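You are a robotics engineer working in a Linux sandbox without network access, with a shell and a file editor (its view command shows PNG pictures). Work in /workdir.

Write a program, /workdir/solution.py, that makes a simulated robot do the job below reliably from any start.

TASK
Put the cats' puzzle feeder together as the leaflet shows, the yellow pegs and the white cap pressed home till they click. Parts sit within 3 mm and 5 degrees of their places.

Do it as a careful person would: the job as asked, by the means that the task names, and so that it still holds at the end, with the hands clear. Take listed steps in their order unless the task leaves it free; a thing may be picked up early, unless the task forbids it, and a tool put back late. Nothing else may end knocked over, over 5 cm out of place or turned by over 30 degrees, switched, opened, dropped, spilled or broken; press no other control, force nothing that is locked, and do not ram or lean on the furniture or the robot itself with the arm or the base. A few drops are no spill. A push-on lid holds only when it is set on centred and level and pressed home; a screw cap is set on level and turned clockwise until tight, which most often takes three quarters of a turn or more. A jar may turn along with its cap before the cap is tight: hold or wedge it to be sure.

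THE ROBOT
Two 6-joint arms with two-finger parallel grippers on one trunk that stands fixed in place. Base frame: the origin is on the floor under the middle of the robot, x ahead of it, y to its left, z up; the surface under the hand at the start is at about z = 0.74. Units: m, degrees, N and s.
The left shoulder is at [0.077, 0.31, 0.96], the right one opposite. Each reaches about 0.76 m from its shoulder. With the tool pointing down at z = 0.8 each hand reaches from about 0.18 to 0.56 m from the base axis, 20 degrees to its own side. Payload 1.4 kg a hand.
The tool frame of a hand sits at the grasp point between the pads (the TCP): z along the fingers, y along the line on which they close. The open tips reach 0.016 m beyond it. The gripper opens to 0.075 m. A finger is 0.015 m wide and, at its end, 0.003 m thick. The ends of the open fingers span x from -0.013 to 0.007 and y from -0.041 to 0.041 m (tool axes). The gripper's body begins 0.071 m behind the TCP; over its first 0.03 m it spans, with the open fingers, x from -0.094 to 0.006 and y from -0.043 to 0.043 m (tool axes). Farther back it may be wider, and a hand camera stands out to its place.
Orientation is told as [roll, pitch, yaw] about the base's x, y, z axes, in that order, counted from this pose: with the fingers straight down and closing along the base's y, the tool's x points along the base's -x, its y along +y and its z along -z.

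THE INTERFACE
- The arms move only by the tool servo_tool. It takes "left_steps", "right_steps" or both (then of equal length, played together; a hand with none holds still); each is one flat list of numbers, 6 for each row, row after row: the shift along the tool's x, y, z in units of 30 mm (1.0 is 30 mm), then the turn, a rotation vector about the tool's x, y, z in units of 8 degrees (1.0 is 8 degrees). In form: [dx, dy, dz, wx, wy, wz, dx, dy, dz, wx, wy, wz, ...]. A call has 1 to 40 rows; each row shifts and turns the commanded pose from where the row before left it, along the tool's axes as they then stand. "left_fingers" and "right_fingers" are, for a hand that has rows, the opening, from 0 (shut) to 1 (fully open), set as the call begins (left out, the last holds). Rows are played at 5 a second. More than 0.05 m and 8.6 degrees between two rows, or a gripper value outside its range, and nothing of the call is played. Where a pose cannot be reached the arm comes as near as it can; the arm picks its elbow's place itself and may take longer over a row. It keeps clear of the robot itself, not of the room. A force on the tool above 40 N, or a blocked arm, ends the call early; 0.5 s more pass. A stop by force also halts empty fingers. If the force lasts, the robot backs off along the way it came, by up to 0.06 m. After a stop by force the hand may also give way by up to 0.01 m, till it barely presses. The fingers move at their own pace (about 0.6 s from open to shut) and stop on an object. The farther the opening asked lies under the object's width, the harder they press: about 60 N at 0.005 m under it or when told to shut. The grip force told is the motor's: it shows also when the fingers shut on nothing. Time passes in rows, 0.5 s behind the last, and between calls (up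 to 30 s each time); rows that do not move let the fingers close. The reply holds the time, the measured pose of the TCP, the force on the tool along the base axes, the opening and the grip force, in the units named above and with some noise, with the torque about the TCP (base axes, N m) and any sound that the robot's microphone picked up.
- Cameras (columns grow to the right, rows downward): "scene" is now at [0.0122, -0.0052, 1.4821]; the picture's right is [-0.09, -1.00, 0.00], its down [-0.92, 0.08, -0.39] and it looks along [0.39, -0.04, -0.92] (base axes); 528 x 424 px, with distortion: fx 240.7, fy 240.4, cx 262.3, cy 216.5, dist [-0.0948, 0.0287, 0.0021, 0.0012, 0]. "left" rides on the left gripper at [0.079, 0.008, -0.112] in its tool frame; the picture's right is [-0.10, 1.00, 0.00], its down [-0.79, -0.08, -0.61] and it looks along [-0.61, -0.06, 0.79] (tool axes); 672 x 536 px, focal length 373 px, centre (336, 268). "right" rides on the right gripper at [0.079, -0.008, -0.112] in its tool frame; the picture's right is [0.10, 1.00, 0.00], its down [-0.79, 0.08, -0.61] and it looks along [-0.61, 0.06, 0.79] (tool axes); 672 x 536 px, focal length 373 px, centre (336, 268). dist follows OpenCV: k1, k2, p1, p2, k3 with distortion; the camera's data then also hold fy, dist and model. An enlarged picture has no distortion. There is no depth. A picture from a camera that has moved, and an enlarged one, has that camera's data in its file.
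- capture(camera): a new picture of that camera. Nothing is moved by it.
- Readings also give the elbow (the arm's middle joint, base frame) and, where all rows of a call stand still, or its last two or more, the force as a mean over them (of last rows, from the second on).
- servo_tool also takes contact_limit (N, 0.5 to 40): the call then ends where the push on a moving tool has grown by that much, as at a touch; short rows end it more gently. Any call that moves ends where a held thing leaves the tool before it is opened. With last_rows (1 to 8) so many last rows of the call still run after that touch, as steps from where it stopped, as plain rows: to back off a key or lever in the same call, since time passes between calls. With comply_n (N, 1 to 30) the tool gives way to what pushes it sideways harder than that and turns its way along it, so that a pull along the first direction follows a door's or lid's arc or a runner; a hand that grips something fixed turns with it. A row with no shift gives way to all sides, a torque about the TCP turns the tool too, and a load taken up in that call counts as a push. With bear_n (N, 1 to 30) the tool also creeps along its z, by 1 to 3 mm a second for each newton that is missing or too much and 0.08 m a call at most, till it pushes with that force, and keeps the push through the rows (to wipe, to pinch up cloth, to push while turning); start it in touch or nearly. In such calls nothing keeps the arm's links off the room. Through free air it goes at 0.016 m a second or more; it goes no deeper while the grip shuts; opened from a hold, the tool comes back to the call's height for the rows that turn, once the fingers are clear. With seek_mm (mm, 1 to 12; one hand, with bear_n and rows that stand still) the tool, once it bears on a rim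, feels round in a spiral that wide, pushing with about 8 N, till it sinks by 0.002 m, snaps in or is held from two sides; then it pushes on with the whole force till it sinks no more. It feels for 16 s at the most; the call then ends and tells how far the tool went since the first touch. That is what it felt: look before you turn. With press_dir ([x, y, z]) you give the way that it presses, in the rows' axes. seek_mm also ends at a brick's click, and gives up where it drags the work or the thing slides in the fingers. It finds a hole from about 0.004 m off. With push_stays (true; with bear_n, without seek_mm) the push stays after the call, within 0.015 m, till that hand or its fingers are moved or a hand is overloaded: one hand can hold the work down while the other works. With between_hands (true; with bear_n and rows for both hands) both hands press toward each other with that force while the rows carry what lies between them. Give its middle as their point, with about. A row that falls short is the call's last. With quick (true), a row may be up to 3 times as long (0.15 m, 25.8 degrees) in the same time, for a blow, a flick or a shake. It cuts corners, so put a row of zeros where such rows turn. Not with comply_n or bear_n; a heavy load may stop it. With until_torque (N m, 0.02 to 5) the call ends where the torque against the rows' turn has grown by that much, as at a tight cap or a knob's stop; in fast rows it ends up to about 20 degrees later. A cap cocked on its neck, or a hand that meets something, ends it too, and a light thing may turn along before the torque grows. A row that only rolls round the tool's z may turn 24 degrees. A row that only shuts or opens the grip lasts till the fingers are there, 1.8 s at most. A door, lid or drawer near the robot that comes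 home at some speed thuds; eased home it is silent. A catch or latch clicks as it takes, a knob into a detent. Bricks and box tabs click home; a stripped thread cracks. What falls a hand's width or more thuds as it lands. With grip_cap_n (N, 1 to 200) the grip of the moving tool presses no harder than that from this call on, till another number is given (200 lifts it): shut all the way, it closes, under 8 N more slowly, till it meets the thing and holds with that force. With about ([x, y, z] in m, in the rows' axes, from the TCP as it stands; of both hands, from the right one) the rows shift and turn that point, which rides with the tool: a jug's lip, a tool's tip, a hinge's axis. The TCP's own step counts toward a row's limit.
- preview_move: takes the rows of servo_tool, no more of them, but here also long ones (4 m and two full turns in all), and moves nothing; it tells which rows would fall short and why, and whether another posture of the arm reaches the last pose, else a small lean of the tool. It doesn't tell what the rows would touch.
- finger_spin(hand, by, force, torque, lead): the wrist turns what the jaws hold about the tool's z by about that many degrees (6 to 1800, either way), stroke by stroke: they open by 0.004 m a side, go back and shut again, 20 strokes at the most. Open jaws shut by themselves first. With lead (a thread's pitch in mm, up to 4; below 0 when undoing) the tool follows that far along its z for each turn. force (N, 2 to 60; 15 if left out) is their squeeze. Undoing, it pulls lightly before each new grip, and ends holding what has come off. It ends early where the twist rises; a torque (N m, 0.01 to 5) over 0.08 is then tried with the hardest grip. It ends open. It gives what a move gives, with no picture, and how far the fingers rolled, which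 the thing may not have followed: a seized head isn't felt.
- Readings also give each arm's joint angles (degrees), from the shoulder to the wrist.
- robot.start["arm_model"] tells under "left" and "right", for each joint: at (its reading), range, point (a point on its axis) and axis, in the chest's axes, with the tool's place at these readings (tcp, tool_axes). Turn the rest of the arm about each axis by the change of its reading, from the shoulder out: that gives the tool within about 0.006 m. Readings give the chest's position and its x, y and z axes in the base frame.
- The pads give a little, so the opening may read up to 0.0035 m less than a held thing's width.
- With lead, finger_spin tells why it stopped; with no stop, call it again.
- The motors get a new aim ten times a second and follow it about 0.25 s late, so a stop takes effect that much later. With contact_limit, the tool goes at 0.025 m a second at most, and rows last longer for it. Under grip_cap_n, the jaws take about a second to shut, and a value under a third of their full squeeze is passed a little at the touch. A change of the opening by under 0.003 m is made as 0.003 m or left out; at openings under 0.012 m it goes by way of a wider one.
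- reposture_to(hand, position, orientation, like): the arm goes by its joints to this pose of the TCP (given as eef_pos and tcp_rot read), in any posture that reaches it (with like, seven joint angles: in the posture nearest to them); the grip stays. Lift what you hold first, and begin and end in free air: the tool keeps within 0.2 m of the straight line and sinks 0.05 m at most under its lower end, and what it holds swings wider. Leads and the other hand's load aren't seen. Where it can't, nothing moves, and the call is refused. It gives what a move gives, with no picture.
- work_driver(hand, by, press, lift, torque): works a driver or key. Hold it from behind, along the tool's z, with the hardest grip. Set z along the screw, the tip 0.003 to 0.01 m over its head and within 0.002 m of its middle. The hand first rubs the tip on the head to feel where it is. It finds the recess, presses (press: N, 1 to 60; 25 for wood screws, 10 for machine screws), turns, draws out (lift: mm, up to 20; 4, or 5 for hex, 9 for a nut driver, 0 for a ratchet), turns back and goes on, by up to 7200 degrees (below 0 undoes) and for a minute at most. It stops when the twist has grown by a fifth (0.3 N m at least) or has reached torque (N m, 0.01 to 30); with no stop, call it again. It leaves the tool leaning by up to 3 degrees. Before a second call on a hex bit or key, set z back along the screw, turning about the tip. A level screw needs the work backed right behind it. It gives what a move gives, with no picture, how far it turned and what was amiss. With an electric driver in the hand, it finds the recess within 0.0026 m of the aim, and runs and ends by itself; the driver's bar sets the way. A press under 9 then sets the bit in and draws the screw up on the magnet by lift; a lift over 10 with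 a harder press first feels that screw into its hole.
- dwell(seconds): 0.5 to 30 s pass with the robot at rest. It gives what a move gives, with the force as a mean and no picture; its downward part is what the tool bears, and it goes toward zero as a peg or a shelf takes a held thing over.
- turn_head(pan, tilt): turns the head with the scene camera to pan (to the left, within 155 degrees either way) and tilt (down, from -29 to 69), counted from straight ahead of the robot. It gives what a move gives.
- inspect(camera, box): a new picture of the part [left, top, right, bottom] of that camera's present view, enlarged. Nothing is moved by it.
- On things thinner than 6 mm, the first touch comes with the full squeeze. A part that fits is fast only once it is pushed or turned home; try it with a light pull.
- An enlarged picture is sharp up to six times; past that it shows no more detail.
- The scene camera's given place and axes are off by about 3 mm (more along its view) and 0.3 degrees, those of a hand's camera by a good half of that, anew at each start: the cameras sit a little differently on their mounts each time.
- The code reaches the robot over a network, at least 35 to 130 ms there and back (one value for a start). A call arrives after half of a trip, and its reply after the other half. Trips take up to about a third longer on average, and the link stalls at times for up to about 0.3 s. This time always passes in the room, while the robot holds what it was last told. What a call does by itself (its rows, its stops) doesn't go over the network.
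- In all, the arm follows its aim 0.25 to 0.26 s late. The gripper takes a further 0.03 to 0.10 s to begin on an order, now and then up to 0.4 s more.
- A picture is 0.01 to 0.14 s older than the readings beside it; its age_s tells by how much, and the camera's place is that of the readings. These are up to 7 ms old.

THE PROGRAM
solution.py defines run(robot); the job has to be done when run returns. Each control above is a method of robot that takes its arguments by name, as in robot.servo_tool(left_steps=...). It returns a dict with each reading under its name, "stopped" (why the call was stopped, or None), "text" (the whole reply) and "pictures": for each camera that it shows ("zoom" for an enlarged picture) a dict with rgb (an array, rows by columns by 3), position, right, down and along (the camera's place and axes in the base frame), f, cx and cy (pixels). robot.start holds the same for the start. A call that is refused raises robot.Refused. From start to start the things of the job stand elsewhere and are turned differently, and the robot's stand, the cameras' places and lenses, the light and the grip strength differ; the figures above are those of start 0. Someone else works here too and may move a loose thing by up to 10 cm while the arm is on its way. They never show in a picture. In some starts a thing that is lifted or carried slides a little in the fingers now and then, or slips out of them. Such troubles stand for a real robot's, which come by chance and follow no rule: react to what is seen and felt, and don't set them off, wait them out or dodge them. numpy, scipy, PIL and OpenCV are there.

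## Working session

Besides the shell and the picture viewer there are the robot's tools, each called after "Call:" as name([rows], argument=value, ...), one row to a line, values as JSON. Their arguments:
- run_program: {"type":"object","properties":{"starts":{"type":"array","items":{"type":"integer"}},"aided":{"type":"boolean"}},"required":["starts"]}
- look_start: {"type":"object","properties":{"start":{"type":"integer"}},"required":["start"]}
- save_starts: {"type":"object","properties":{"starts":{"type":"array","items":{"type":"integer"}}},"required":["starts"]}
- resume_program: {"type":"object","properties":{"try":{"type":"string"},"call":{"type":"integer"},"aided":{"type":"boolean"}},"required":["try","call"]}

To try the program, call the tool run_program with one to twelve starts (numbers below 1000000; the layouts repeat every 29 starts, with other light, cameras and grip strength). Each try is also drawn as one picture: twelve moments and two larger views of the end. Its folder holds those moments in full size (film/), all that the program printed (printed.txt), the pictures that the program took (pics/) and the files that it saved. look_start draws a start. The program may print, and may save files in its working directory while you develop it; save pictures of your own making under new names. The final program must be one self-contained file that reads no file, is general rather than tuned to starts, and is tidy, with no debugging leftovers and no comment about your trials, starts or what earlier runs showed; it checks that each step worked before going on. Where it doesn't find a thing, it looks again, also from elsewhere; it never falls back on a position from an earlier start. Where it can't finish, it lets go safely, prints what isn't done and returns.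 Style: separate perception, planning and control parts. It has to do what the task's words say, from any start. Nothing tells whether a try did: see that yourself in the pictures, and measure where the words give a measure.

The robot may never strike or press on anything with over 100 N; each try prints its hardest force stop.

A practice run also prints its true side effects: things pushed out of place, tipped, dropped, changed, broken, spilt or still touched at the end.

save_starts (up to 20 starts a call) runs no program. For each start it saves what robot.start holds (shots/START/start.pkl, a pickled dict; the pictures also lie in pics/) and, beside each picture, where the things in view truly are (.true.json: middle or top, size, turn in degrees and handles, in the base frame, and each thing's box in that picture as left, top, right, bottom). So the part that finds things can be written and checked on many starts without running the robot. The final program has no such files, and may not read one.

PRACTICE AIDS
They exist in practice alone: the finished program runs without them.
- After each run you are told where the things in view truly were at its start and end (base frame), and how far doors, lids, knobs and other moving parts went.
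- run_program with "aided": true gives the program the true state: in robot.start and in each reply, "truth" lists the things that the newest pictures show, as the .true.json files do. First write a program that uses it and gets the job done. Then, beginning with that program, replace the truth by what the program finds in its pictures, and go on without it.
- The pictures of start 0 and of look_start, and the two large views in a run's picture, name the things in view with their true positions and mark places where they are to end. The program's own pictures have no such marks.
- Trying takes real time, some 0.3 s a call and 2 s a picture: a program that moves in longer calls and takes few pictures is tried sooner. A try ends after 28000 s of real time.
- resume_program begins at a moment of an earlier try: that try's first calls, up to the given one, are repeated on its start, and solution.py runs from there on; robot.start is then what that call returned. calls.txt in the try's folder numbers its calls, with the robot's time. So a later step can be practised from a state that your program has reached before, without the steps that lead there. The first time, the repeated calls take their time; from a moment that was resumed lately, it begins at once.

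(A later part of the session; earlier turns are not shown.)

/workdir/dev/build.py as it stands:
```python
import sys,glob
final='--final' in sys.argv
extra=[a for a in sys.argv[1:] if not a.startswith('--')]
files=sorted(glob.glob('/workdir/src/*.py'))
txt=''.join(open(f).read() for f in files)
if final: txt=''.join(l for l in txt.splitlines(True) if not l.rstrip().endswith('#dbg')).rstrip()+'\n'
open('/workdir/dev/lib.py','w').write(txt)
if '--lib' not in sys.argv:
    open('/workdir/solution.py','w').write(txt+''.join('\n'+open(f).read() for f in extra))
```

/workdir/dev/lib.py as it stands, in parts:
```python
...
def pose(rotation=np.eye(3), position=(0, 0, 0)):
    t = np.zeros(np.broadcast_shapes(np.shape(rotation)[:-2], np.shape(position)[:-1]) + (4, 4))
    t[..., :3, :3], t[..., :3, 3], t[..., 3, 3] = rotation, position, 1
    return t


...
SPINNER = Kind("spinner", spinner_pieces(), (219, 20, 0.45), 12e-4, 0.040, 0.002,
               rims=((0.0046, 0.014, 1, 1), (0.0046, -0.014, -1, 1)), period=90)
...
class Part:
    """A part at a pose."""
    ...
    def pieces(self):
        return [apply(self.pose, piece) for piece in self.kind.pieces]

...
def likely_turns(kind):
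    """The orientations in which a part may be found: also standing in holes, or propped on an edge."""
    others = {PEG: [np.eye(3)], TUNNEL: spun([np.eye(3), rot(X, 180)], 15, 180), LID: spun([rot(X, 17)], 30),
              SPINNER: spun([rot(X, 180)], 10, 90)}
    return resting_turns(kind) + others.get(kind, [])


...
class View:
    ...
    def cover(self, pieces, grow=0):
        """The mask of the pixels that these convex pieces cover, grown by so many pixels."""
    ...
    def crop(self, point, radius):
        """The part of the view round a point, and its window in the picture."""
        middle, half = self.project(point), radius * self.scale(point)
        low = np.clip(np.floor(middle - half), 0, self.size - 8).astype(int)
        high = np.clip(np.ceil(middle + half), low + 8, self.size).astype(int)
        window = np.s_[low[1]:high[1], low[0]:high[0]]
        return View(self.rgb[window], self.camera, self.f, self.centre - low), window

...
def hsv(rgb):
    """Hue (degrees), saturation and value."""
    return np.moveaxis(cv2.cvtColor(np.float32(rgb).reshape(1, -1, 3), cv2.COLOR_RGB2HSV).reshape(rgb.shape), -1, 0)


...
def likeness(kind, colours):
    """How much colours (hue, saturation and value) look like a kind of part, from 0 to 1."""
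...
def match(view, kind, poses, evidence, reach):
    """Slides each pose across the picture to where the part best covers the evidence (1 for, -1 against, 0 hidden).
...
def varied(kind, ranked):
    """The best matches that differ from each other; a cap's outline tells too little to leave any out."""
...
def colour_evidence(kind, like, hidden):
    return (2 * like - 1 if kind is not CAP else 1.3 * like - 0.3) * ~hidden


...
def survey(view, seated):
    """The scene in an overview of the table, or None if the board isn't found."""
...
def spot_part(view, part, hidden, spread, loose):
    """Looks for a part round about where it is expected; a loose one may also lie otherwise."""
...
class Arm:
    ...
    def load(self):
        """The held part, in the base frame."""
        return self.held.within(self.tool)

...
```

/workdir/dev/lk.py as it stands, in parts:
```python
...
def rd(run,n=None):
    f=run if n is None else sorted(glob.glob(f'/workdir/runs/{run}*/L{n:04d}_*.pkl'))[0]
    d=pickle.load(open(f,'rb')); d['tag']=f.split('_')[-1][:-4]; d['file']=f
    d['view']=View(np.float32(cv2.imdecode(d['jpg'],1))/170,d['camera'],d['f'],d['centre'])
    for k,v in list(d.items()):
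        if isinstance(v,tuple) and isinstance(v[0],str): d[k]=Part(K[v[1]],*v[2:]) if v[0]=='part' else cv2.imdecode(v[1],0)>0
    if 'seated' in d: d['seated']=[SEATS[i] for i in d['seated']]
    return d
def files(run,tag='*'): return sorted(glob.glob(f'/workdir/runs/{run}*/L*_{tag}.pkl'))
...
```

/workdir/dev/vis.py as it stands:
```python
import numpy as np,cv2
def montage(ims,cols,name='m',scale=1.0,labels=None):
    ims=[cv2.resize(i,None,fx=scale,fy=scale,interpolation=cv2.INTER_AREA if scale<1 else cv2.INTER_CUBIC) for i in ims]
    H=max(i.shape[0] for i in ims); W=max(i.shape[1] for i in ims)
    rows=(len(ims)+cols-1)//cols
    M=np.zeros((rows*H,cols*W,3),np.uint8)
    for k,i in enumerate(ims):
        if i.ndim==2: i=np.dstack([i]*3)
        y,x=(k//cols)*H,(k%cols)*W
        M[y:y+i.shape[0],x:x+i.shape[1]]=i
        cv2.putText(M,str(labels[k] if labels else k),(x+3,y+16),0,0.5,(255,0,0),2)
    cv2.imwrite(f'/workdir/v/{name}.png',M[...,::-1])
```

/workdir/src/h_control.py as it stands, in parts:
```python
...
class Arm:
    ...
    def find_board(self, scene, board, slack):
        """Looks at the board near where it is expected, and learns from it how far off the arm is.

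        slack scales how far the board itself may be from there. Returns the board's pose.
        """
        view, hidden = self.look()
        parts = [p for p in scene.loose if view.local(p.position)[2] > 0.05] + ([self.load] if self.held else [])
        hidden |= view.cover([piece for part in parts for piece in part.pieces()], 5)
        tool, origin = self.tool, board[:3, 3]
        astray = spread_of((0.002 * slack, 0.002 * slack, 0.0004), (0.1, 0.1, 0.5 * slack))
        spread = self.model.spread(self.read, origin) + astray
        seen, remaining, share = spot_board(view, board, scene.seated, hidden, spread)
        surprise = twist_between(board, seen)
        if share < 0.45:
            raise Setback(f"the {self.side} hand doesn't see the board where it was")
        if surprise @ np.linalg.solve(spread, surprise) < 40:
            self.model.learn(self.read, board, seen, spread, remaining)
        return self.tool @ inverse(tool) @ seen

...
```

View /workdir/v/a.png

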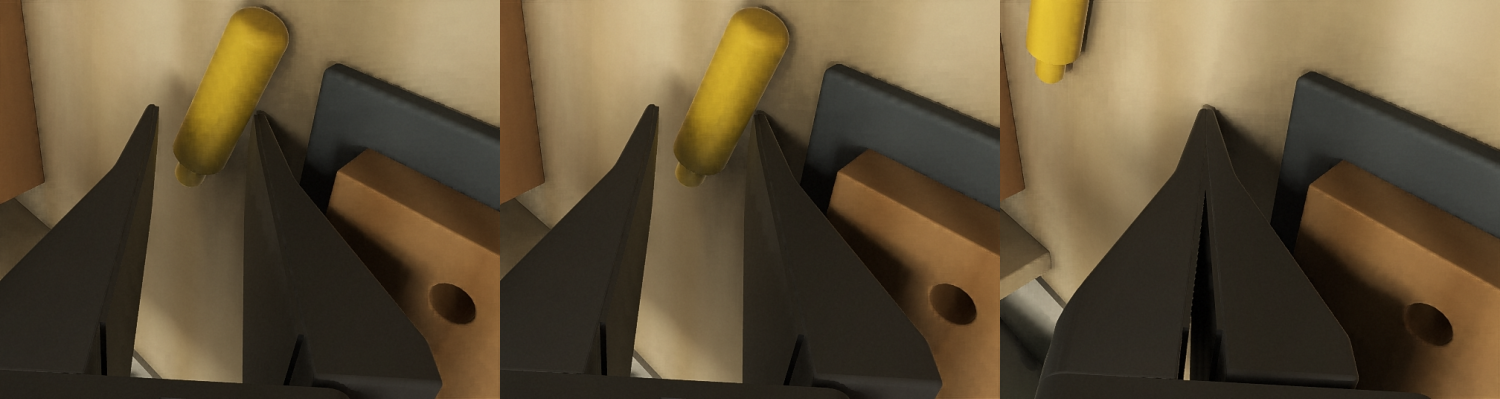

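View /workdir/v/m.png

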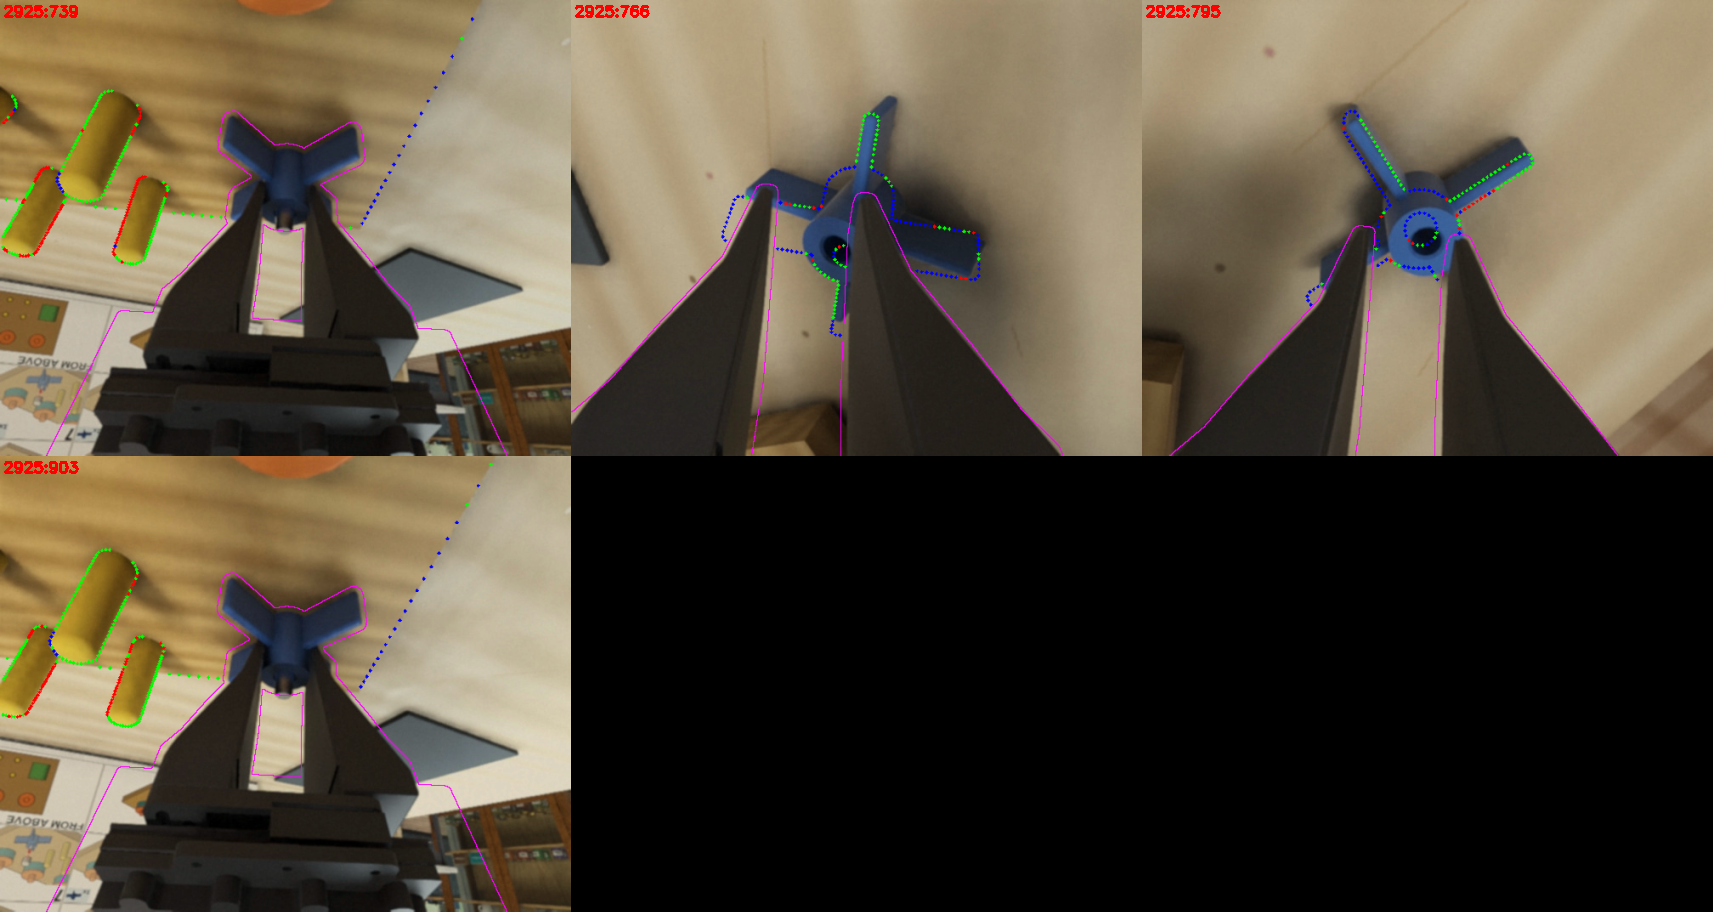

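```bash
cd /workdir && grep -n "^def \|^class " src/e_finding.py src/f_hands.py src/d_vision.py; sed -n '/^def spot_part/,/^def spot_held/p' src/f_hands.py; sed -n '/^def spot_board/,/^def spot_part/p' src/f_hands.py; sed -n '/^def rests/,/^def survey/p' src/e_finding.py | head -10
```

```text
src/e_finding.py:10:def plan_points(cells):
src/e_finding.py:14:def plan_cells(points):
src/e_finding.py:18:def plan_view(view, z):
src/e_finding.py:25:def largest_patch(mask):
src/e_finding.py:36:def find_table(view):
src/e_finding.py:44:def find_walls(view):
src/e_finding.py:54:def find_rectangle(evidence, half):
src/e_finding.py:71:def rectangle_rim(view, frame, half, z, spacing=0.006):
src/e_finding.py:84:def is_free(middle, seated):
src/e_finding.py:89:def board_circles(view, board, seated, spacing=2.5):
src/e_finding.py:99:def board_edges(view, board, seated, reach, hidden):
src/e_finding.py:118:def fit_board(view, guess, seated, hidden, spread, reaches=(0.008, 0.005, 0.003, 0.002, 0.0015)):
src/e_finding.py:125:def find_board(view, seated, hidden):
src/e_finding.py:137:def level_camera(view, board):
src/e_finding.py:144:def find_trays(view):
src/e_finding.py:170:def fit_tray(view, guess, model):
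src/e_finding.py:177:def match(view, kind, poses, evidence, reach):
src/e_finding.py:206:def varied(kind, ranked):
src/e_finding.py:217:def colour_evidence(kind, like, hidden):
src/e_finding.py:221:def coverage(view, part, like, hidden):
src/e_finding.py:227:def cap_shading(view, cap):
src/e_finding.py:239:def shading(view, part, hidden):
src/e_finding.py:257:def rating(view, part, edges, like, hidden, tolerance):
src/e_finding.py:268:def height_of(points, supports):
src/e_finding.py:278:def rest(view, part, like, supports):
src/e_finding.py:291:def fit_loose(view, kind, guess, like, hidden, supports):
src/e_finding.py:307:def stands_out(view, colours):
src/e_finding.py:314:def find_parts(view, kinds, ignored, supports):
src/e_finding.py:329:def oddness(part):
src/e_finding.py:336:def find_kind(view, kind, like, others, supports):
src/e_finding.py:367:class Scene:
src/e_finding.py:422:def still_seated(view, board, seated, loose):
src/e_finding.py:436:def find_standing(view, scene, places, spread):
src/e_finding.py:455:def find_loose(view, scene, kinds, hidden):
src/e_finding.py:466:def survey(view, seated):
src/f_hands.py:5:def about(origin, other):
src/f_hands.py:10:class ArmModel:
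src/f_hands.py:83:def find_fingers(view, width):
src/f_hands.py:97:def hand_mask(view, tool, width):
src/f_hands.py:101:def slide_board(view, board, seated, hidden, reach):
src/f_hands.py:128:def spot_board(view, board, seated, hidden, spread):
src/f_hands.py:142:def polish(view, part, hidden, spread, reaches, expected=None):
src/f_hands.py:150:def look_alikes(part):
src/f_hands.py:159:def spot_part(view, part, hidden, spread, loose):
src/f_hands.py:185:def spot_held(view, tool, held, hidden, slack):
src/d_vision.py:9:class View:
src/d_vision.py:86:def camera_pose(picture):
src/d_vision.py:90:def stitch(tiles, f=1100):
src/d_vision.py:102:def white_balance(view):
src/d_vision.py:112:def surroundings(view, values, radius):
src/d_vision.py:118:def without_glare(view, burnt):
src/d_vision.py:126:def hsv(rgb):
src/d_vision.py:131:def hue_near(hue, middle, tolerance):
src/d_vision.py:135:def likeness(kind, colours):
src/d_vision.py:152:class Edges:
src/d_vision.py:174:def silhouette(view, pieces, spacing):
src/d_vision.py:199:def curve_normals(view, points, tangents, outward):
src/d_vision.py:207:def circle(view, frame, middle, radius, spacing):
src/d_vision.py:218:def find_edges(view, points, normals, reach, hidden, strength, outer=False):
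src/d_vision.py:245:def slope(profiles):
src/d_vision.py:249:def beside(values, pixels):
src/d_vision.py:255:def contrast(profiles, shading=1.0):
src/d_vision.py:262:def outline_strength(kind):
src/d_vision.py:274:def hollow_strength(profiles):
src/d_vision.py:280:def board_rim_strength(profiles):
src/d_vision.py:288:def part_edges(view, part, reach, hidden):
src/d_vision.py:304:def refine(start, measure, spread, reaches, expected=None):
src/d_vision.py:334:def spread_of(shift, angle):
src/d_vision.py:339:def agreement(edges, tolerance=0.0006):
def spot_part(view, part, hidden, spread, loose):
    """Looks for a part round about where it is expected; a loose one may also lie otherwise."""
    kind = part.kind
    near, window = view.crop(part.position, 1.5 * kind.radius + 0.03)
    like, hidden = likeness(kind, hsv(near.rgb)), hidden[window]
    if kind is CAP:
        like *= stands_out(near, hsv(near.rgb))

    def matches(turns):
        guesses = [pose(turned, part.position) for turned in turns]
        return match(near, kind, guesses, colour_evidence(kind, like, hidden), 0.022) if guesses else []

    def fit(start, bonus=0.0):
        reaches = (0.006, 0.004, 0.003, 0.002, 0.001)[2 * (kind is CAP):]
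        guess = replace(part, pose=start) if np.allclose(start[:3, :3], part.pose[:3, :3]) else Part(kind, start)
        seen = polish(near, guess, hidden, spread, reaches, pose(start[:3, :3], part.position))
        edges = part_edges(near, seen, 0.001, hidden)
        return replace(seen, score=bonus + rating(near, seen, edges, like, hidden, 0.0007))
    fits = [fit(part.pose, 0.04), fit(matches([part.pose[:3, :3]])[0][1], 0.04)]
    if loose:
        fits += [fit(start) for _, start in matches(look_alikes(part))]
        if max(p.score for p in fits) < 0.72 and kind is not CAP:
            fits += [fit(start, -0.04) for start in varied(kind, matches(likely_turns(kind)))]
    return max(fits, key=lambda p: p.score)


def spot_held(view, tool, held, hidden, slack):
def spot_board(view, board, seated, hidden, spread):
    """Fits the board in a hand's picture. Returns its pose, the covariance and the share of edges found."""
    def fit(start):
        seen, remaining, edges = refine(start, lambda b, reach: board_edges(view, b, seated, reach, hidden), spread,
                                        (0.005, 0.003, 0.002, 0.0012, 0.0008), board)
        found, looked = agreement(edges)
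        return seen, remaining, found / (looked + 10)
    fits = [fit(board)]
    if fits[0][2] < 0.75:
        unsure = np.sqrt(np.trace(spread[3:, 3:])) > 0.03
        fits.append(fit(slide_board(view, board, seated, hidden, 80 if unsure else 40)))
    return max(fits, key=lambda f: f[2])


def polish(view, part, hidden, spread, reaches, expected=None):
    """Fits a part near its pose; its score is the share of edges found."""
    seen, _, edges = refine(part.pose, lambda p, reach: part_edges(view, replace(part, pose=p), reach, hidden),
                            spread, reaches, expected)
    found, looked = agreement(edges)
    return replace(part, pose=seen, score=found / (looked + 4))


def look_alikes(part):
    """The other orientations that a part may have when it seems to lie so."""
    if part.kind is PEG and part.tilt > 45:
        return [rot(Z, 180) @ part.pose[:3, :3]]
    if part.kind is CAP:
        return resting_turns(CAP)[:2] + resting_turns(CAP)[2::3]
    return [np.eye(3)] if part.kind is LID and part.tilt > 8 else []


def spot_part(view, part, hidden, spread, loose):
```

```bash
cd /workdir && cat runs/04[6-9]_*/log.txt runs/05[02]_*/log.txt | grep -o "board .* share .*" | awk '{s=int($NF*20)/20; h[s]++} END{for(k in h) print k,h[k]}' | sort -n; grep -h -A1 -E "share 0\.([0-3]|4[0-9])" runs/04[1-9]_*/log.txt runs/05[02]_*/log.txt | grep -v "^--" | cut -c1-120 | head -50
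```

```text
0.05 2
0.45 6
0.5 24
0.55 75
0.6 113
0.65 213
0.7 296
0.75 329
0.8 509
0.85 728
0.9 937
0.95 359
44   board [-0.3 1.6 -6.8 | 1.2 1.0 -2.1] share 0.08
44 SETBACK the right hand doesn't see the board where it was
208   board [0.4 0.0 -0.1 | 0.0 -0.0 -0.2] share 0.45
208 SETBACK the left hand doesn't see the board where it was
263   board [2.2 1.1 0.1 | 0.1 0.1 -0.1] share 0.39
263 SETBACK the left hand doesn't see the board where it was
290   board [1.5 1.1 -0.2 | -0.3 0.2 -0.5] share 0.49
291   check lid [0.2 0.8 0.7] turn 1.09 score 0.86
44   board [-1.5 10.8 -8.2 | 0.6 0.1 0.6] share 0.04
44 SETBACK the left hand doesn't see the board where it was
70   board [0.1 -6.0 -8.4 | -1.4 -0.2 0.7] share 0.09
70 SETBACK the right hand doesn't see the board where it was
689   board [-0.1 -1.3 0.6 | 0.0 -0.1 -0.1] share 0.49
689 landed spinner foot-entry [-1.1 -1.4 -16.1] miss [10.8 -13.7 0.0] tilt 0.42
50   board [15.5 -10.3 7.4 | -1.2 -0.5 1.4] share 0.05
50 SETBACK the left hand doesn't see the board where it was
722   board [-1.4 -1.4 -0.9 | 0.0 -0.0 -0.1] share 0.48
722 landed peg foot-entry [-0.0 1.4 -2.5] miss [-1.0 2.6 0.0] tilt 1.21
721   board [-0.0 -0.3 -0.1 | 0.1 0.0 -0.1] share 0.47
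721 landed peg foot-entry [0.5 -1.1 -5.8] miss [-1.8 1.9 0.0] tilt 0.89
739   board [-0.4 0.0 0.1 | 0.1 0.0 0.1] share 0.45
739 SETBACK the right hand doesn't see the board where it was
903   board [-0.3 -0.1 -0.0 | 0.1 -0.1 0.1] share 0.45
903 SETBACK the right hand doesn't see the board where it was
970   board [-0.5 0.2 -0.0 | 0.1 -0.1 0.1] share 0.45
970   slid [-0.0 -0.5 -38.0]
```

```bash
cd /workdir && sed -i 's/if share < 0.45:/if share < 0.3:/' src/h_control.py && sed -n 177,365p src/e_finding.py; sed -n '/^def resting_turns/,$p' src/c_things.py; grep -n "spot_part\|def _save\|pickle" dev/dbg.py
```

```text
def match(view, kind, poses, evidence, reach):
    """Slides each pose across the picture to where the part best covers the evidence (1 for, -1 against, 0 hidden).

    Returns (gain, pose) pairs, best first; the gain is in pixels.
    """
    middle = np.mean([p[:3, 3] for p in poses], 0)
    scale = view.scale(middle)
    shrink = min(1.0, 28 / (kind.radius * scale))
    spread = max(np.linalg.norm(p[:3, 3] - middle) for p in poses)
    half, slide = int((kind.radius + spread) * 1.35 * scale * shrink) + 3, int(reach * scale * shrink) + 1
    centre = view.project(middle)
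    size = 2 * (half + slide) + 1
    to_patch = np.c_[np.eye(2) * shrink, half + slide - centre * shrink]
    patch = cv2.warpAffine(np.float32(evidence), to_patch, (size, size), flags=cv2.INTER_LINEAR)
    results = []
    for candidate in poses:
        shape = np.zeros((2 * half + 1, 2 * half + 1), np.uint8)
        for piece in kind.pieces:
            corners = (view.project(apply(candidate, piece)) - centre) * shrink + half
            cv2.fillConvexPoly(shape, cv2.convexHull(np.int32(corners * 16)), 1, shift=4)
        margin = cv2.dilate(shape, np.ones((5, 5), np.uint8)) - shape
        fit = (cv2.matchTemplate(patch, np.float32(shape), cv2.TM_CCORR)
               - 0.5 * cv2.matchTemplate(np.maximum(patch, 0), np.float32(margin), cv2.TM_CCORR))
        _, gain, _, cell = cv2.minMaxLoc(fit)
        offset = view.camera[:3, :2] @ ((np.array(cell) - slide) / shrink / scale)
        results.append((gain / shrink ** 2, shifted(candidate, offset)))
    return sorted(results, key=lambda r: -r[0])


def varied(kind, ranked):
    """The best matches that differ from each other; a cap's outline tells too little to leave any out."""
    chosen, apart = [], 40 if kind is CAP else 16
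    for gain, candidate in ranked:
        if kind is not CAP and (len(chosen) == 6 or gain < ranked[0][0] - 0.25 * abs(ranked[0][0])):
            break
        if all(turn_apart(kind, candidate, c) > apart or gap(candidate, c)[0] > 0.01 for c in chosen):
            chosen.append(candidate)
    return chosen


def colour_evidence(kind, like, hidden):
    return (2 * like - 1 if kind is not CAP else 1.3 * like - 0.3) * ~hidden


def coverage(view, part, like, hidden):
    """The share of a part's unhidden pixels that have its colour."""
    mask = view.cover(part.pieces()) & ~hidden
    return float(like[mask].mean()) if mask.any() else 0.0


def cap_shading(view, cap):
    """How well the light and shade on a cap fit its pose: what faces up is bright, and its bore is dark."""
    side, spokes = lathe(*[(9, z) for z in range(-7, 7, 3)], count=16), np.tile(ring(1, 0, 16), (5, 1))
    faces = lathe((1, 9), (4, 9), (6, 9), (6.7, -9), (1, -9), (2.5, -9), count=16)
    points = apply(cap, np.vstack([side, faces]))
    normals = np.vstack([spokes, np.outer(np.sign(faces[:, 2]), Z)]) @ cap[:3, :3].T
    expected = (0.7 + 0.3 * normals[:, 2]) * np.where(np.arange(len(points)) < len(points) - 32, 1, 0.45)
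    facing = np.maximum(np.sum(normals * unit(view.eye - points), 1) - 0.1, 0)
    (a, shared), (_, b) = np.cov(expected, view.colours(view.project(points))[:, 2], aweights=facing)
    return shared / np.sqrt((a + 0.001) * (b + 0.001))


def shading(view, part, hidden):
    """How well the light and shade on a part fit its pose; this tells it from a mirror image with the same outline."""
    pixels = np.argwhere(cv2.erode(np.uint8(view.cover(part.pieces()) & ~hidden), np.ones((5, 5))))[:, ::-1]
    if len(pixels) < 20:
        return 0.0
    pixels = pixels[::len(pixels) // 400 + 1]
    eye, rays = apply(inverse(part.pose), view.eye), view.rays(pixels) @ part.pose[:3, :3]
    nearest, upward = np.full(len(rays), np.inf), np.zeros(len(rays))
    for faces in part.kind.faces:
        slopes = rays @ faces[:, :3].T
        ranges = -(faces[:, :3] @ eye + faces[:, 3]) / slopes
        entries = np.where(slopes < 0, ranges, -np.inf)
        hit = entries.max(1) < np.minimum(np.where(slopes > 0, ranges, np.inf).min(1), nearest)
        nearest[hit], upward[hit] = entries[hit].max(1), faces[entries[hit].argmax(1), :3] @ part.pose[2, :3]
    (a, shared), (_, b) = np.cov(0.4 * upward, np.log(view.rgb[pixels[:, 1], pixels[:, 0]].max(1) + 0.02))
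    return shared / np.sqrt((a + 0.002) * (b + 0.002))


def rating(view, part, edges, like, hidden, tolerance):
    """How well a part explains the picture, from about 0 to 1."""
    found, looked = agreement(edges, tolerance)
    colour = coverage(view, part, like, hidden)
    if part.kind is CAP:
        colour = min(colour / 0.5, 1) * cap_shading(view, part.pose)
    if part.kind in (LID, TUNNEL):
        colour *= 0.85 + 0.5 * shading(view, part, hidden)
    return 0.6 * found / (looked + 4) + 0.4 * colour


def height_of(points, supports):
    """The height of the table, or of the box on it, under each point."""
    heights = np.full(len(points), TABLE)
    for box in supports:
        sides = np.array([box[4] - box[0], box[2] - box[0]])[:, :2]
        within = np.linalg.norm(sides, axis=1) / 2 - np.abs((points - box.mean(0))[:, :2] @ unit(sides).T)
        heights = np.where(within.min(1) > 0.0025, np.maximum(heights, box[:, 2].max()), heights)
    return heights


def rest(view, part, like, supports):
    """Slides a part along the line of sight till what is seen of it stands on something."""
    points, sight = part.skin(), unit(part.position - view.eye)
    borne = view.lookup(like > 0.3, view.project(points)) | (part.kind is CAP)
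    if part.on_pins:
        borne &= part.kind.skin[:, 2] > part.kind.bottom + part.kind.depth - 0.0002

    def sunk(step):
        moved = points + step * sight
        return np.mean(moved[:, 2] < np.where(borne, height_of(moved, supports), TABLE) - 0.001) > 0.01
    return shifted(part.pose, (next(filter(sunk, np.arange(-0.05, 0.04, 0.0005)), 0.0) - 0.0015) * sight)


def fit_loose(view, kind, guess, like, hidden, supports):
    """Fits a part that lies about."""
    def measure(candidate, reach):
        return part_edges(view, Part(kind, candidate), reach, hidden)
    sight = unit(guess[:3, 3] - view.eye)
    spread = spread_of(0.005, 8)
    spread[:3, :3] -= np.outer(sight, sight) * (0.005 ** 2 - 0.001 ** 2)
    current = refine(guess, measure, spread, (0.004, 0.003, 0.002) if kind is not CAP else (0.002, 0.002))[0]
    lying = Part(kind, current)
    if kind is PEG and abs(lying.tilt - 90) < 9 and np.ptp(height_of(lying.skin(), supports)) == 0:  # not propped up
        current = turned_about(current, lying.position, turn_onto(current[:3, 2], unit(current[:3, 2] * (1, 1, 0))))
        spread[3:5, 3:5] *= 0.01
    current, _, edges = refine(rest(view, Part(kind, current), like, supports), measure, spread, (0.002, 0.0015, 0.001))
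    return Part(kind, current, rating(view, Part(kind, current), edges, like, hidden, 0.0012))


def stands_out(view, colours):
    """How much each pixel is paler or brighter than its surroundings, from 0 to 1: glare on the table isn't."""
    _, saturation, value = colours
    return np.maximum(ramp(surroundings(view, saturation, 0.03) - saturation, 0.03, 0.07),
                      ramp(value - surroundings(view, value, 0.03), 0.12, 0.2))


def find_parts(view, kinds, ignored, supports):
    """The loose parts of these kinds that a picture shows outside the ignored pixels."""
    colours = hsv(view.rgb)
    likes = {kind: likeness(kind, colours) * ~ignored for kind in KINDS}
    patches = {kind: cv2.erode(np.uint8(likes[kind] > 0.6), np.ones((3, 3))) > 0 for kind in KINDS if kind is not CAP}
    parts = []
    for kind in kinds:
        others = ignored | np.any([patch for other, patch in patches.items() if other is not kind], 0)
        if kind is CAP:  # gleams on the other parts are white, too
            others |= view.cover([piece for part in parts for piece in part.pieces()], 2)
            likes[kind] *= stands_out(view, colours)
        parts += find_kind(view, kind, likes[kind] * ~others, others, supports)
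    return parts


def oddness(part):
    """By how much a fit counts less because parts don't often lie so; a peg stands only where a hole bears it."""
    if part.kind is PEG:
        return 0.25 * (part.tilt < 45 and part.position[2] < TABLE + 0.034)
    return 0.0004 * part.tilt


def find_kind(view, kind, like, others, supports):
    """Explains the patches of a kind's colour by parts: the largest patch first, or for the cap the roundest."""
    parts, unexplained = [], cv2.morphologyEx(np.uint8(like > 0.5), cv2.MORPH_OPEN, np.ones((3, 3)))
    for _ in range(14):
        count, labels, stats, middles = cv2.connectedComponentsWithStats(unexplained)
        areas, lengths = stats[:, cv2.CC_STAT_AREA], stats[:, 2:4].max(1)
        spots, least = view.on_level(middles, TABLE + 0.015), (0.5 if kind is CAP else 0.25) * kind.area
        patches = [i for i in range(1, count) if areas[i] > least * view.scale(spots[i]) ** 2]
        if not patches or (kind is CAP and any(part.score > 0.8 for part in parts)):
            break
        patch = max(patches, key=lambda i: areas[i] / lengths[i] ** 2 if kind is CAP else areas[i])
        spot = spots[patch]
        reach = np.clip(lengths[patch] / view.scale(spot) / 2 - 0.3 * kind.radius, 0.012, 0.08)
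        near, window = view.crop(spot, 1.4 * kind.radius + reach + 0.01)
        ranked = match(near, kind, [pose(turned, spot) for turned in likely_turns(kind)],
                       colour_evidence(kind, like[window], others[window]), reach)
        fits = [fit_loose(near, kind, guess, like[window], others[window], supports) for guess in varied(kind, ranked)]
        if VERBOSE: print('   fits', [(round(p.tilt), round(p.score, 2), round(p.position[2] * 1000)) for p in fits])  #dbg
        part = max(fits, key=lambda p: p.score - oddness(p))
        covered = near.cover(part.pieces(), 2)
        if VERBOSE: print('  cand', kind.name, (part.position * 1000).round(), round(part.tilt), round(part.score, 2), round(unexplained[window][covered].sum() / kind.area / view.scale(spot) ** 2, 2))  #dbg
        if part.score > 0.5 and unexplained[window][covered].sum() > 0.3 * kind.area * view.scale(spot) ** 2:
            parts.append(part)
            like[window][covered] = unexplained[window][covered] = 0
            others[window] |= near.cover(part.pieces())
        else:
            unexplained[labels == patch] = 0
    return parts


def resting_turns(kind):
    """The orientations in which a part rests on a flat top."""
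    upright, flipped = [np.eye(3)], [rot(X, 180)]
    if kind is PEG:
        return spun([rot(X, 90)], 12)
    if kind is SPINNER:
        return spun(upright, 10, 90) + spun([rot(X, 90) @ rot(Z, 45), rot(X, 157) @ rot(Z, 45)], 20)
    if kind is TUNNEL:
        return spun([rot(X, 23), rot(X, 90), rot(Y, 90)], 15)
    if kind is LID:
        return upright + spun([rot(X, 132)], 30)
    return upright + flipped + spun([rot(X, 90)], 15)


def likely_turns(kind):
    """The orientations in which a part may be found: also standing in holes, or propped on an edge."""
    others = {PEG: [np.eye(3)], TUNNEL: spun([np.eye(3), rot(X, 180)], 15, 180), LID: spun([rot(X, 17)], 30),
              SPINNER: spun([rot(X, 180)], 10, 90)}
    return resting_turns(kind) + others.get(kind, [])


11:def _save(tag,view,**kw):
18:    pickle.dump(dict(jpg=jpg,camera=view.camera,f=view.f,centre=view.centre,**{k:pk(v) for k,v in kw.items()}),open(name+'.pkl','wb'))
28:_wrap('spot_part',_a)
```

```bash
cd /workdir && sed -n 22,30p dev/dbg.py; python3 dev/build.py --lib >/dev/null; cat > dev/t1.py <<'E'
from lk import *
import lib
for n in (766,781,795,809,824,838,840,854):
    d=rd('052_start2925',n)
    if n==766: print(d.keys())
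    v,part,hidden=d['view'],d['part'],d['hidden']
    kind=part.kind
    near, window = v.crop(part.position, 1.5 * kind.radius + 0.03)
    like, hid = likeness(kind, hsv(near.rgb)), hidden[window]
    rk=match(near, kind, [pose(t,part.position) for t in likely_turns(kind)], colour_evidence(kind, like, hid), 0.022)
    print(n,'like mean',like[like>.1].mean().round(2),(like>.5).sum(),[(round(g),round(Part(kind,p).tilt)) for g,p in rk[:6]], [round(Part(kind,p).tilt) for p in varied(kind,rk)])
    cv2.imwrite(f'/workdir/v/l{n}.png',np.hstack([np.uint8(np.clip(near.rgb[...,::-1]*255,0,255)),np.uint8(like*255)[...,None].repeat(3,2)]))
ims=[cv2.resize(cv2.imread(f'/workdir/v/l{n}.png'),(800,340)) for n in (766,795,809,854)]
cv2.imwrite('/workdir/v/a.png',np.vstack([np.hstack(ims[:2]),np.hstack(ims[2:])]))
E
cd dev && python3 t1.py; sed -n 135,150p ../src/d_vision.py
```

```text
        r=f(*a,**k); after(r,*a,**k); return r
    globals()[name]=g
def _a(r,view,board,seated,hidden,spread):
    _save('board',view,board=board,seated=[SEATS.index(s) for s in seated],hidden=hidden,spread=spread,seen=r[0]); log('  board',_tw(board,r[0]),'share',r[2])
_wrap('spot_board',_a)
def _a(r,view,part,hidden,spread,loose): _save('part',view,part=part,hidden=hidden,spread=spread,seen=r); log('  part',part.kind.name,r.position-part.position,'turn',turn_apart(part.kind,part.pose,r.pose),'score',r.score)
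_wrap('spot_part',_a)
def _a(r,view,tool,held,hidden,slack): _save('held',view,tool=tool,held=held,hidden=hidden,slack=slack,seen=r.within(tool)); log('  held',held.kind.name,_tw(held.pose,r.pose),'score',r.score)
_wrap('spot_held',_a)
dict_keys(['jpg', 'camera', 'f', 'centre', 'part', 'hidden', 'spread', 'seen', 'tag', 'file', 'view'])
766 like mean 0.8 7470 [(-1825, 157), (-1908, 157), (-1989, 157), (-2055, 180), (-2513, 0), (-2766, 180)] [157, 157, 157, 180]
781 like mean 0.48 4452 [(-15580, 157), (-15916, 157), (-16205, 157), (-17342, 157), (-17389, 90), (-17765, 90)] [157, 157, 157, 157, 90, 90]
795 like mean 0.93 9024 [(538, 157), (-586, 0), (-1974, 157), (-1976, 180), (-2070, 0), (-2147, 157)] [157]
809 like mean 0.76 5804 [(-5636, 157), (-5692, 157), (-5821, 157), (-6600, 0), (-6943, 180), (-7144, 157)] [157, 157, 157, 0, 180]
824 like mean 0.47 5467 [(-13497, 157), (-13754, 157), (-14984, 157), (-15082, 157), (-15843, 0), (-15949, 90)] [157, 157, 157, 157, 0, 90]
838 like mean 0.93 8511 [(314, 157), (-963, 0), (-2145, 90), (-2238, 180), (-2316, 157), (-2329, 90)] [157]
840 like mean 0.91 8044 [(-2406, 0), (-2653, 157), (-2878, 157), (-3037, 0), (-3803, 180), (-4361, 157)] [0, 157, 157]
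854 like mean 0.94 9405 [(1597, 157), (685, 0), (375, 157), (31, 180), (-458, 0), (-539, 90)] [157]
def likeness(kind, colours):
    """How much colours (hue, saturation and value) look like a kind of part, from 0 to 1."""
    hue, saturation, value = colours
    if kind.colour is None:
        return ramp(saturation, 0.23, 0.13) * ramp(value, 0.42, 0.52)
    middle, tolerance, least = kind.colour
    like = hue_near(hue, middle, tolerance) * ramp(saturation, least - 0.08, least + 0.08)
    if kind is CUP:  # its glossy wall mirrors the wood
        like = np.maximum(like, hue_near(hue, 150, 35) * ramp(saturation, 0.16, 0.26) * ramp(hue, 100, 150))
    if kind is LID:  # in yellow light it takes the rack's hue, and stays stronger
        like = np.maximum(like, hue_near(hue, 27, 6) * ramp(saturation, 0.62, 0.70))
    if kind is PEG:  # in the shade it turns toward orange, and stays stronger than any wood
        like = np.maximum(like, hue_near(hue, 43, 9) * ramp(saturation, 0.68, 0.76))
    return like * ramp(value, 0.03, 0.07)
```

View /workdir/v/a.png

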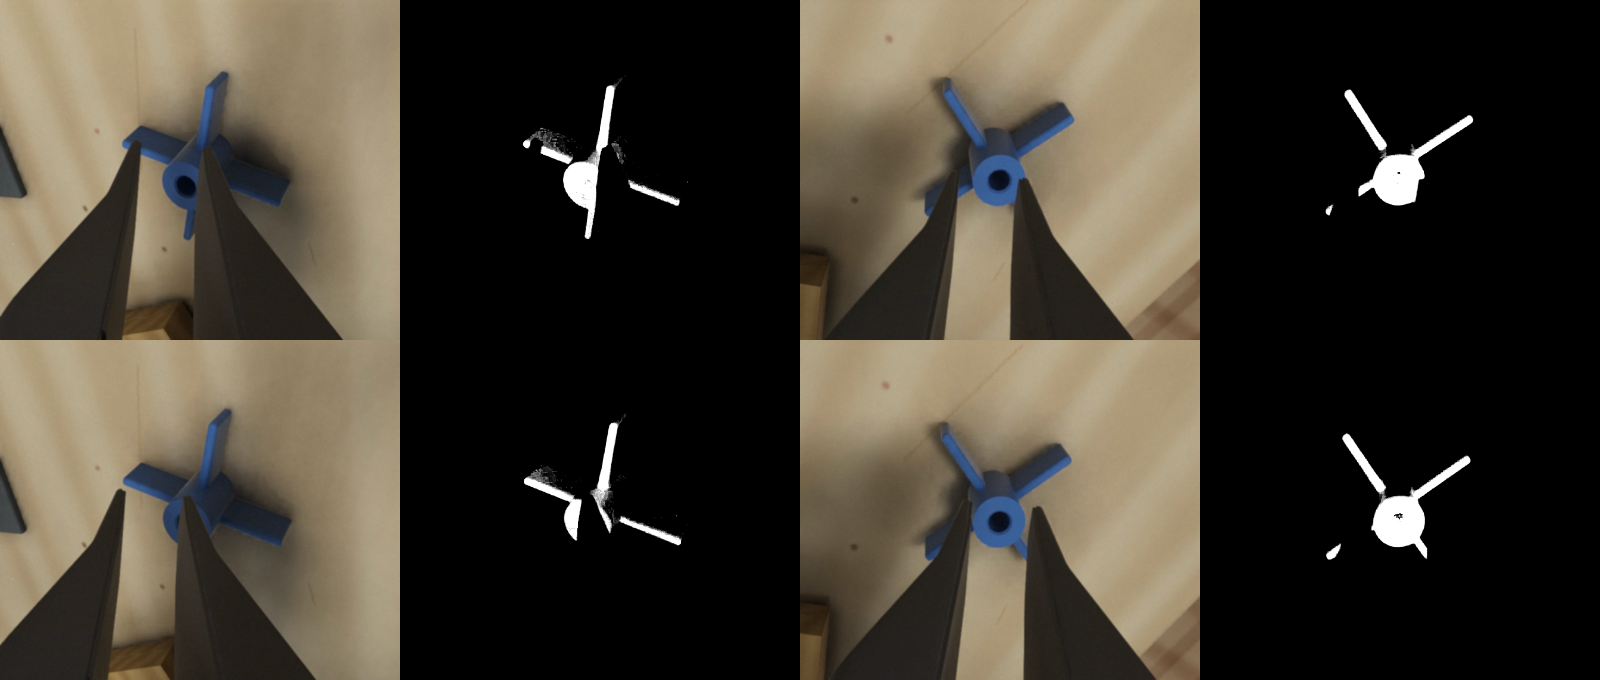

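```bash
cd /workdir/dev && cat > t2.py <<'E'
from lk import *
import random
random.seed(1)
fs=[f for r in ('046','047','048','052') for f in files(r,'part')]
seen=set()
for f in fs:
    run=f.split('/')[-2]
    dd=pickle.load(open(f,'rb'))
    if dd['part'][1]!='spinner': continue
    key=(run,round(dd['part'][2][2,3],2)>0.772)
    if key in seen or key[1]: continue
    seen.add(key)
    d=rd(f); v=d['view']; p=d['seen']
    h,s,val=hsv(v.rgb)
    m=cv2.erode(np.uint8(v.cover(p.pieces())&~d['hidden']),np.ones((7,7)))>0
    o=~v.cover(p.pieces(),12)&~d['hidden']&(np.abs(h-215)<30)&(s>.1)&(val>.05)
    q=lambda a,m,ps: np.percentile(a[m],ps).round(2) if m.sum()>200 else '-'
    print(run[:3],run[-4:],round(p.score,2),'sp h',q(h,m,[5,95]).round(),'s',q(s,m,[5,25,50,95]),'v',q(val,m,[5,50]),'| tray h',q(h,o,[5,95]),'s',q(s,o,[50,95,99.5]),'v',q(val,o,[50]))
for n in (766,795,781):
    d=rd('052_start2925',n); v=d['view']; h,s,val=hsv(v.rgb); m=(np.abs(h-215)<30)&(s>.1)&~d['hidden']; m=cv2.erode(np.uint8(m),np.ones((5,5)))>0
    print(n,np.percentile(h[m],[5,50,95]).round(),np.percentile(s[m],[5,25,50,95]).round(2),np.percentile(val[m],[5,50]).round(2))
E
python3 t2.py | awk 'NR%2==0 || NR>44'
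```

```text
046 2132 1.01 sp h [215. 221.] s [0.56 0.6  0.62 0.68] v [0.19 0.31] | tray h [192. 200.] s [0.12 0.17 0.21] v [0.24]
046 2136 1.01 sp h [216. 221.] s [0.59 0.61 0.63 0.7 ] v [0.23 0.36] | tray h [192.   214.29] s [0.11 0.17 0.2 ] v [0.26]
046 2139 0.99 sp h [216. 221.] s [0.45 0.6  0.62 0.68] v [0.23 0.36] | tray h [192.   214.29] s [0.11 0.17 0.19] v [0.26]
046 2141 0.87 sp h [216. 224.] s [0.34 0.42 0.55 0.66] v [0.28 0.38] | tray h [192. 192.] s [0.11 0.12 0.16] v [0.27]
046 2143 1.0 sp h [216. 221.] s [0.54 0.6  0.62 0.68] v [0.24 0.38] | tray h [192.   214.29] s [0.11 0.16 0.18] v [0.26]
046 2145 0.96 sp h [215. 221.] s [0.37 0.59 0.61 0.68] v [0.2  0.34] | tray h [192. 192.] s [0.11 0.14 0.18] v [0.26]
047 2146 0.96 sp h [217. 222.] s [0.36 0.59 0.62 0.69] v [0.22 0.39] | tray h [192.   214.29] s [0.11 0.17 0.19] v [0.27]
047 2148 0.98 sp h [216. 221.] s [0.43 0.63 0.66 0.73] v [0.18 0.29] | tray h [192.   214.29] s [0.12 0.17 0.21] v [0.25]
047 2150 1.01 sp h [216. 221.] s [0.58 0.61 0.62 0.69] v [0.21 0.31] | tray h [192. 192.] s [0.12 0.15 0.17] v [0.25]
047 2152 0.99 sp h [215. 221.] s [0.52 0.6  0.62 0.69] v [0.19 0.32] | tray h [192. 200.] s [0.12 0.15 0.18] v [0.25]
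047 2154 1.0 sp h [215. 220.] s [0.54 0.6  0.62 0.68] v [0.25 0.42] | tray h [190.   214.29] s [0.11 0.16 0.17] v [0.29]
047 2157 1.01 sp h [215. 220.] s [0.59 0.61 0.63 0.69] v [0.24 0.36] | tray h [190.   214.29] s [0.11 0.15 0.19] v [0.28]
048 2158 0.93 sp h [216. 224.] s [0.27 0.53 0.6  0.67] v [0.25 0.36] | tray h [192. 192.] s [0.12 0.15 0.18] v [0.25]
048 2160 0.94 sp h [215. 221.] s [0.34 0.55 0.6  0.67] v [0.23 0.34] | tray h [190. 192.] s [0.11 0.16 0.21] v [0.27]
048 2162 0.97 sp h [216. 221.] s [0.42 0.59 0.62 0.68] v [0.24 0.35] | tray h [190.   214.29] s [0.11 0.17 0.2 ] v [0.27]
048 2166 1.01 sp h [216. 221.] s [0.57 0.6  0.62 0.67] v [0.24 0.35] | tray h [190. 192.] s [0.12 0.15 0.18] v [0.25]
048 2180 1.01 sp h [215. 221.] s [0.56 0.6  0.62 0.68] v [0.24 0.38] | tray h [192. 192.] s [0.11 0.14 0.16] v [0.26]
048 2209 1.0 sp h [215. 221.] s [0.54 0.58 0.6  0.67] v [0.24 0.39] | tray h [192. 192.] s [0.11 0.14 0.15] v [0.27]
052 2902 0.99 sp h [216. 221.] s [0.44 0.63 0.65 0.71] v [0.22 0.35] | tray h [190.   214.29] s [0.11 0.18 0.24] v [0.28]
052 2907 1.01 sp h [216. 221.] s [0.58 0.61 0.63 0.69] v [0.24 0.34] | tray h [192.   214.29] s [0.11 0.16 0.19] v [0.27]
052 2912 0.94 sp h [215. 222.] s [0.3  0.56 0.62 0.69] v [0.22 0.32] | tray h [192. 192.] s [0.12 0.16 0.18] v [0.23]
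052 2920 1.02 sp h [217. 221.] s [0.6  0.63 0.65 0.71] v [0.26 0.39] | tray h [190.   214.29] s [0.13 0.17 0.2 ] v [0.29]
052 2922 0.97 sp h [215. 221.] s [0.41 0.59 0.62 0.68] v [0.2  0.36] | tray h [192.   214.29] s [0.11 0.17 0.19] v [0.27]
052 2925 0.97 sp h [215. 221.] s [0.42 0.61 0.64 0.71] v [0.14 0.26] | tray h [192. 200.] s [0.12 0.15 0.21] v [0.25]
052 2927 1.01 sp h [216. 221.] s [0.57 0.6  0.61 0.68] v [0.21 0.31] | tray h [192. 200.] s [0.11 0.14 0.16] v [0.25]
766 [213. 218. 224.] [0.28 0.33 0.41 0.66] [0.13 0.26]
795 [213. 217. 228.] [0.21 0.29 0.58 0.65] [0.16 0.41]
781 [212. 218. 224.] [0.32 0.36 0.39 0.56] [0.11 0.18]
```

```bash
cd /workdir/dev && sed -n 10,21p dbg.py; sed -n 31,45p dbg.py | cut -c1-260; cat > t3.py <<'E'
from lk import *
import lib
def both(f):
    out=[]
    for least in (.45,.3):
        lib.SPINNER.colour=(219,20,least); out.append(f())
    return out
for n in (766,781,795,809,824,838,840,854):
    d=rd('052_start2925',n)
    print(n,[(round(p.tilt),round(p.score,2),(p.position*1000).round().tolist()) for p in both(lambda:spot_part(d['view'],d['part'],d['hidden'],d['spread'],True))])
for n in (763,777):
    d=rd('052_start2925',n)
    print(n,[[(p.kind.name,round(p.tilt),round(p.score,2)) for p in s.loose] for s in both(lambda:survey(d['view'],d['seated']))])
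E
python3 t3.py
```

```text
    t=twist_between(a,b); return '['+' '.join(f'{v*1000:.1f}' for v in t[:3])+' | '+' '.join(f'{v*57.3:.1f}' for v in t[3:])+']'
def _save(tag,view,**kw):
    _N[0]+=1; name=f'L{_CALL[0]:04d}_{tag}'
    jpg=cv2.imencode('.jpg',np.uint8(np.clip(view.rgb*170,0,255)),[1,95,cv2.IMWRITE_JPEG_SAMPLING_FACTOR,cv2.IMWRITE_JPEG_SAMPLING_FACTOR_444])[1]
    def pk(v):
        if isinstance(v,Part): return ('part',v.kind.name,v.pose,v.score,v.sunk)
        if isinstance(v,np.ndarray) and v.dtype==bool: return ('mask',cv2.imencode('.png',np.uint8(v))[1])
        return v
    pickle.dump(dict(jpg=jpg,camera=view.camera,f=view.f,centre=view.centre,**{k:pk(v) for k,v in kw.items()}),open(name+'.pkl','wb'))
def _wrap(name,after):
    f=globals()[name]
    def g(*a,**k):
def _a(r,view,width): _save('fingers',view,width=width); log('  fingers',r)
_wrap('find_fingers',_a)
def _a(r,view,seated):
    _save('survey',view,seated=[SEATS.index(s) for s in seated],scene=r and (r.board,[(p.kind.name,p.pose) for p in r.loose],r.trays,r.walls,r.table))
    log('SURVEY',f'real {time.time()-_T0:.0f} cpu {time.process_time():.0f} sim {_SIM[0]:.0f}',*(['none'] if r is None else [r.board[:2,3],heading(r.board[:3,0]),'seated',len(r.seated),'loose',len(r.loose),'trays',len(r.trays)]))
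_wrap('survey',_a)
def _desc(side,T):
    q,m=solve_arm(T,side); return f"{side} r{reach_to(side,T[:3,3]):.2f} tilt{angle_between(T[:3,2],-Z):.0f} spin{q[5]:.0f} lean{q[4]:.0f} m{m:.0f} el{q[2]:.0f}"
def _a(r,*a):
    p=r[1]
    if p: log('PICK',p.part.kind.name,p.part.position,'t',p.part.tilt,'merit',p.merit,_desc(p.side,p.tool),p.grip.family,f'w{p.grip.width*1000:.0f}+{(p.opening-p.grip.width)*1000:.0f} scoop{p.scoop*1000:.0f}')
_wrap('choose_pick',_a)
def _a(r,*a):
    if r: log('DRAG',_desc(r.side,r.tool),r.width*1000,(r.motions[-1]@a[0].board)[:2,3],heading((r.motions[-1]@a[0].board)[:3,0]))
_wrap('plan_drag',_a)
766 [(159, np.float64(0.42), [322.0, -276.0, 756.0]), (0, np.float64(0.76), [322.0, -275.0, 754.0])]
781 [(158, np.float64(0.24), [322.0, -275.0, 755.0]), (1, np.float64(0.78), [323.0, -275.0, 755.0])]
795 [(152, np.float64(0.48), [322.0, -274.0, 757.0]), (1, np.float64(0.71), [321.0, -276.0, 753.0])]
809 [(162, np.float64(0.35), [322.0, -275.0, 753.0]), (1, np.float64(0.74), [322.0, -275.0, 754.0])]
824 [(1, np.float64(0.53), [323.0, -275.0, 755.0]), (1, np.float64(0.78), [323.0, -275.0, 755.0])]
838 [(153, np.float64(0.58), [318.0, -273.0, 751.0]), (15, np.float64(0.58), [321.0, -275.0, 758.0])]
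840 [(152, np.float64(0.52), [325.0, -277.0, 754.0]), (1, np.float64(0.71), [321.0, -276.0, 755.0])]
854 [(155, np.float64(0.61), [318.0, -274.0, 753.0]), (12, np.float64(0.63), [321.0, -276.0, 758.0])]
763 [[('spinner', 152, np.float64(0.56)), ('cap', 6, np.float64(0.91))], [('spinner', 0, np.float64(0.83)), ('cap', 6, np.float64(0.91))]]
777 [[('spinner', 153, np.float64(0.56)), ('cap', 6, np.float64(0.91))], [('spinner', 0, np.float64(0.82)), ('cap', 6, np.float64(0.91))]]
```

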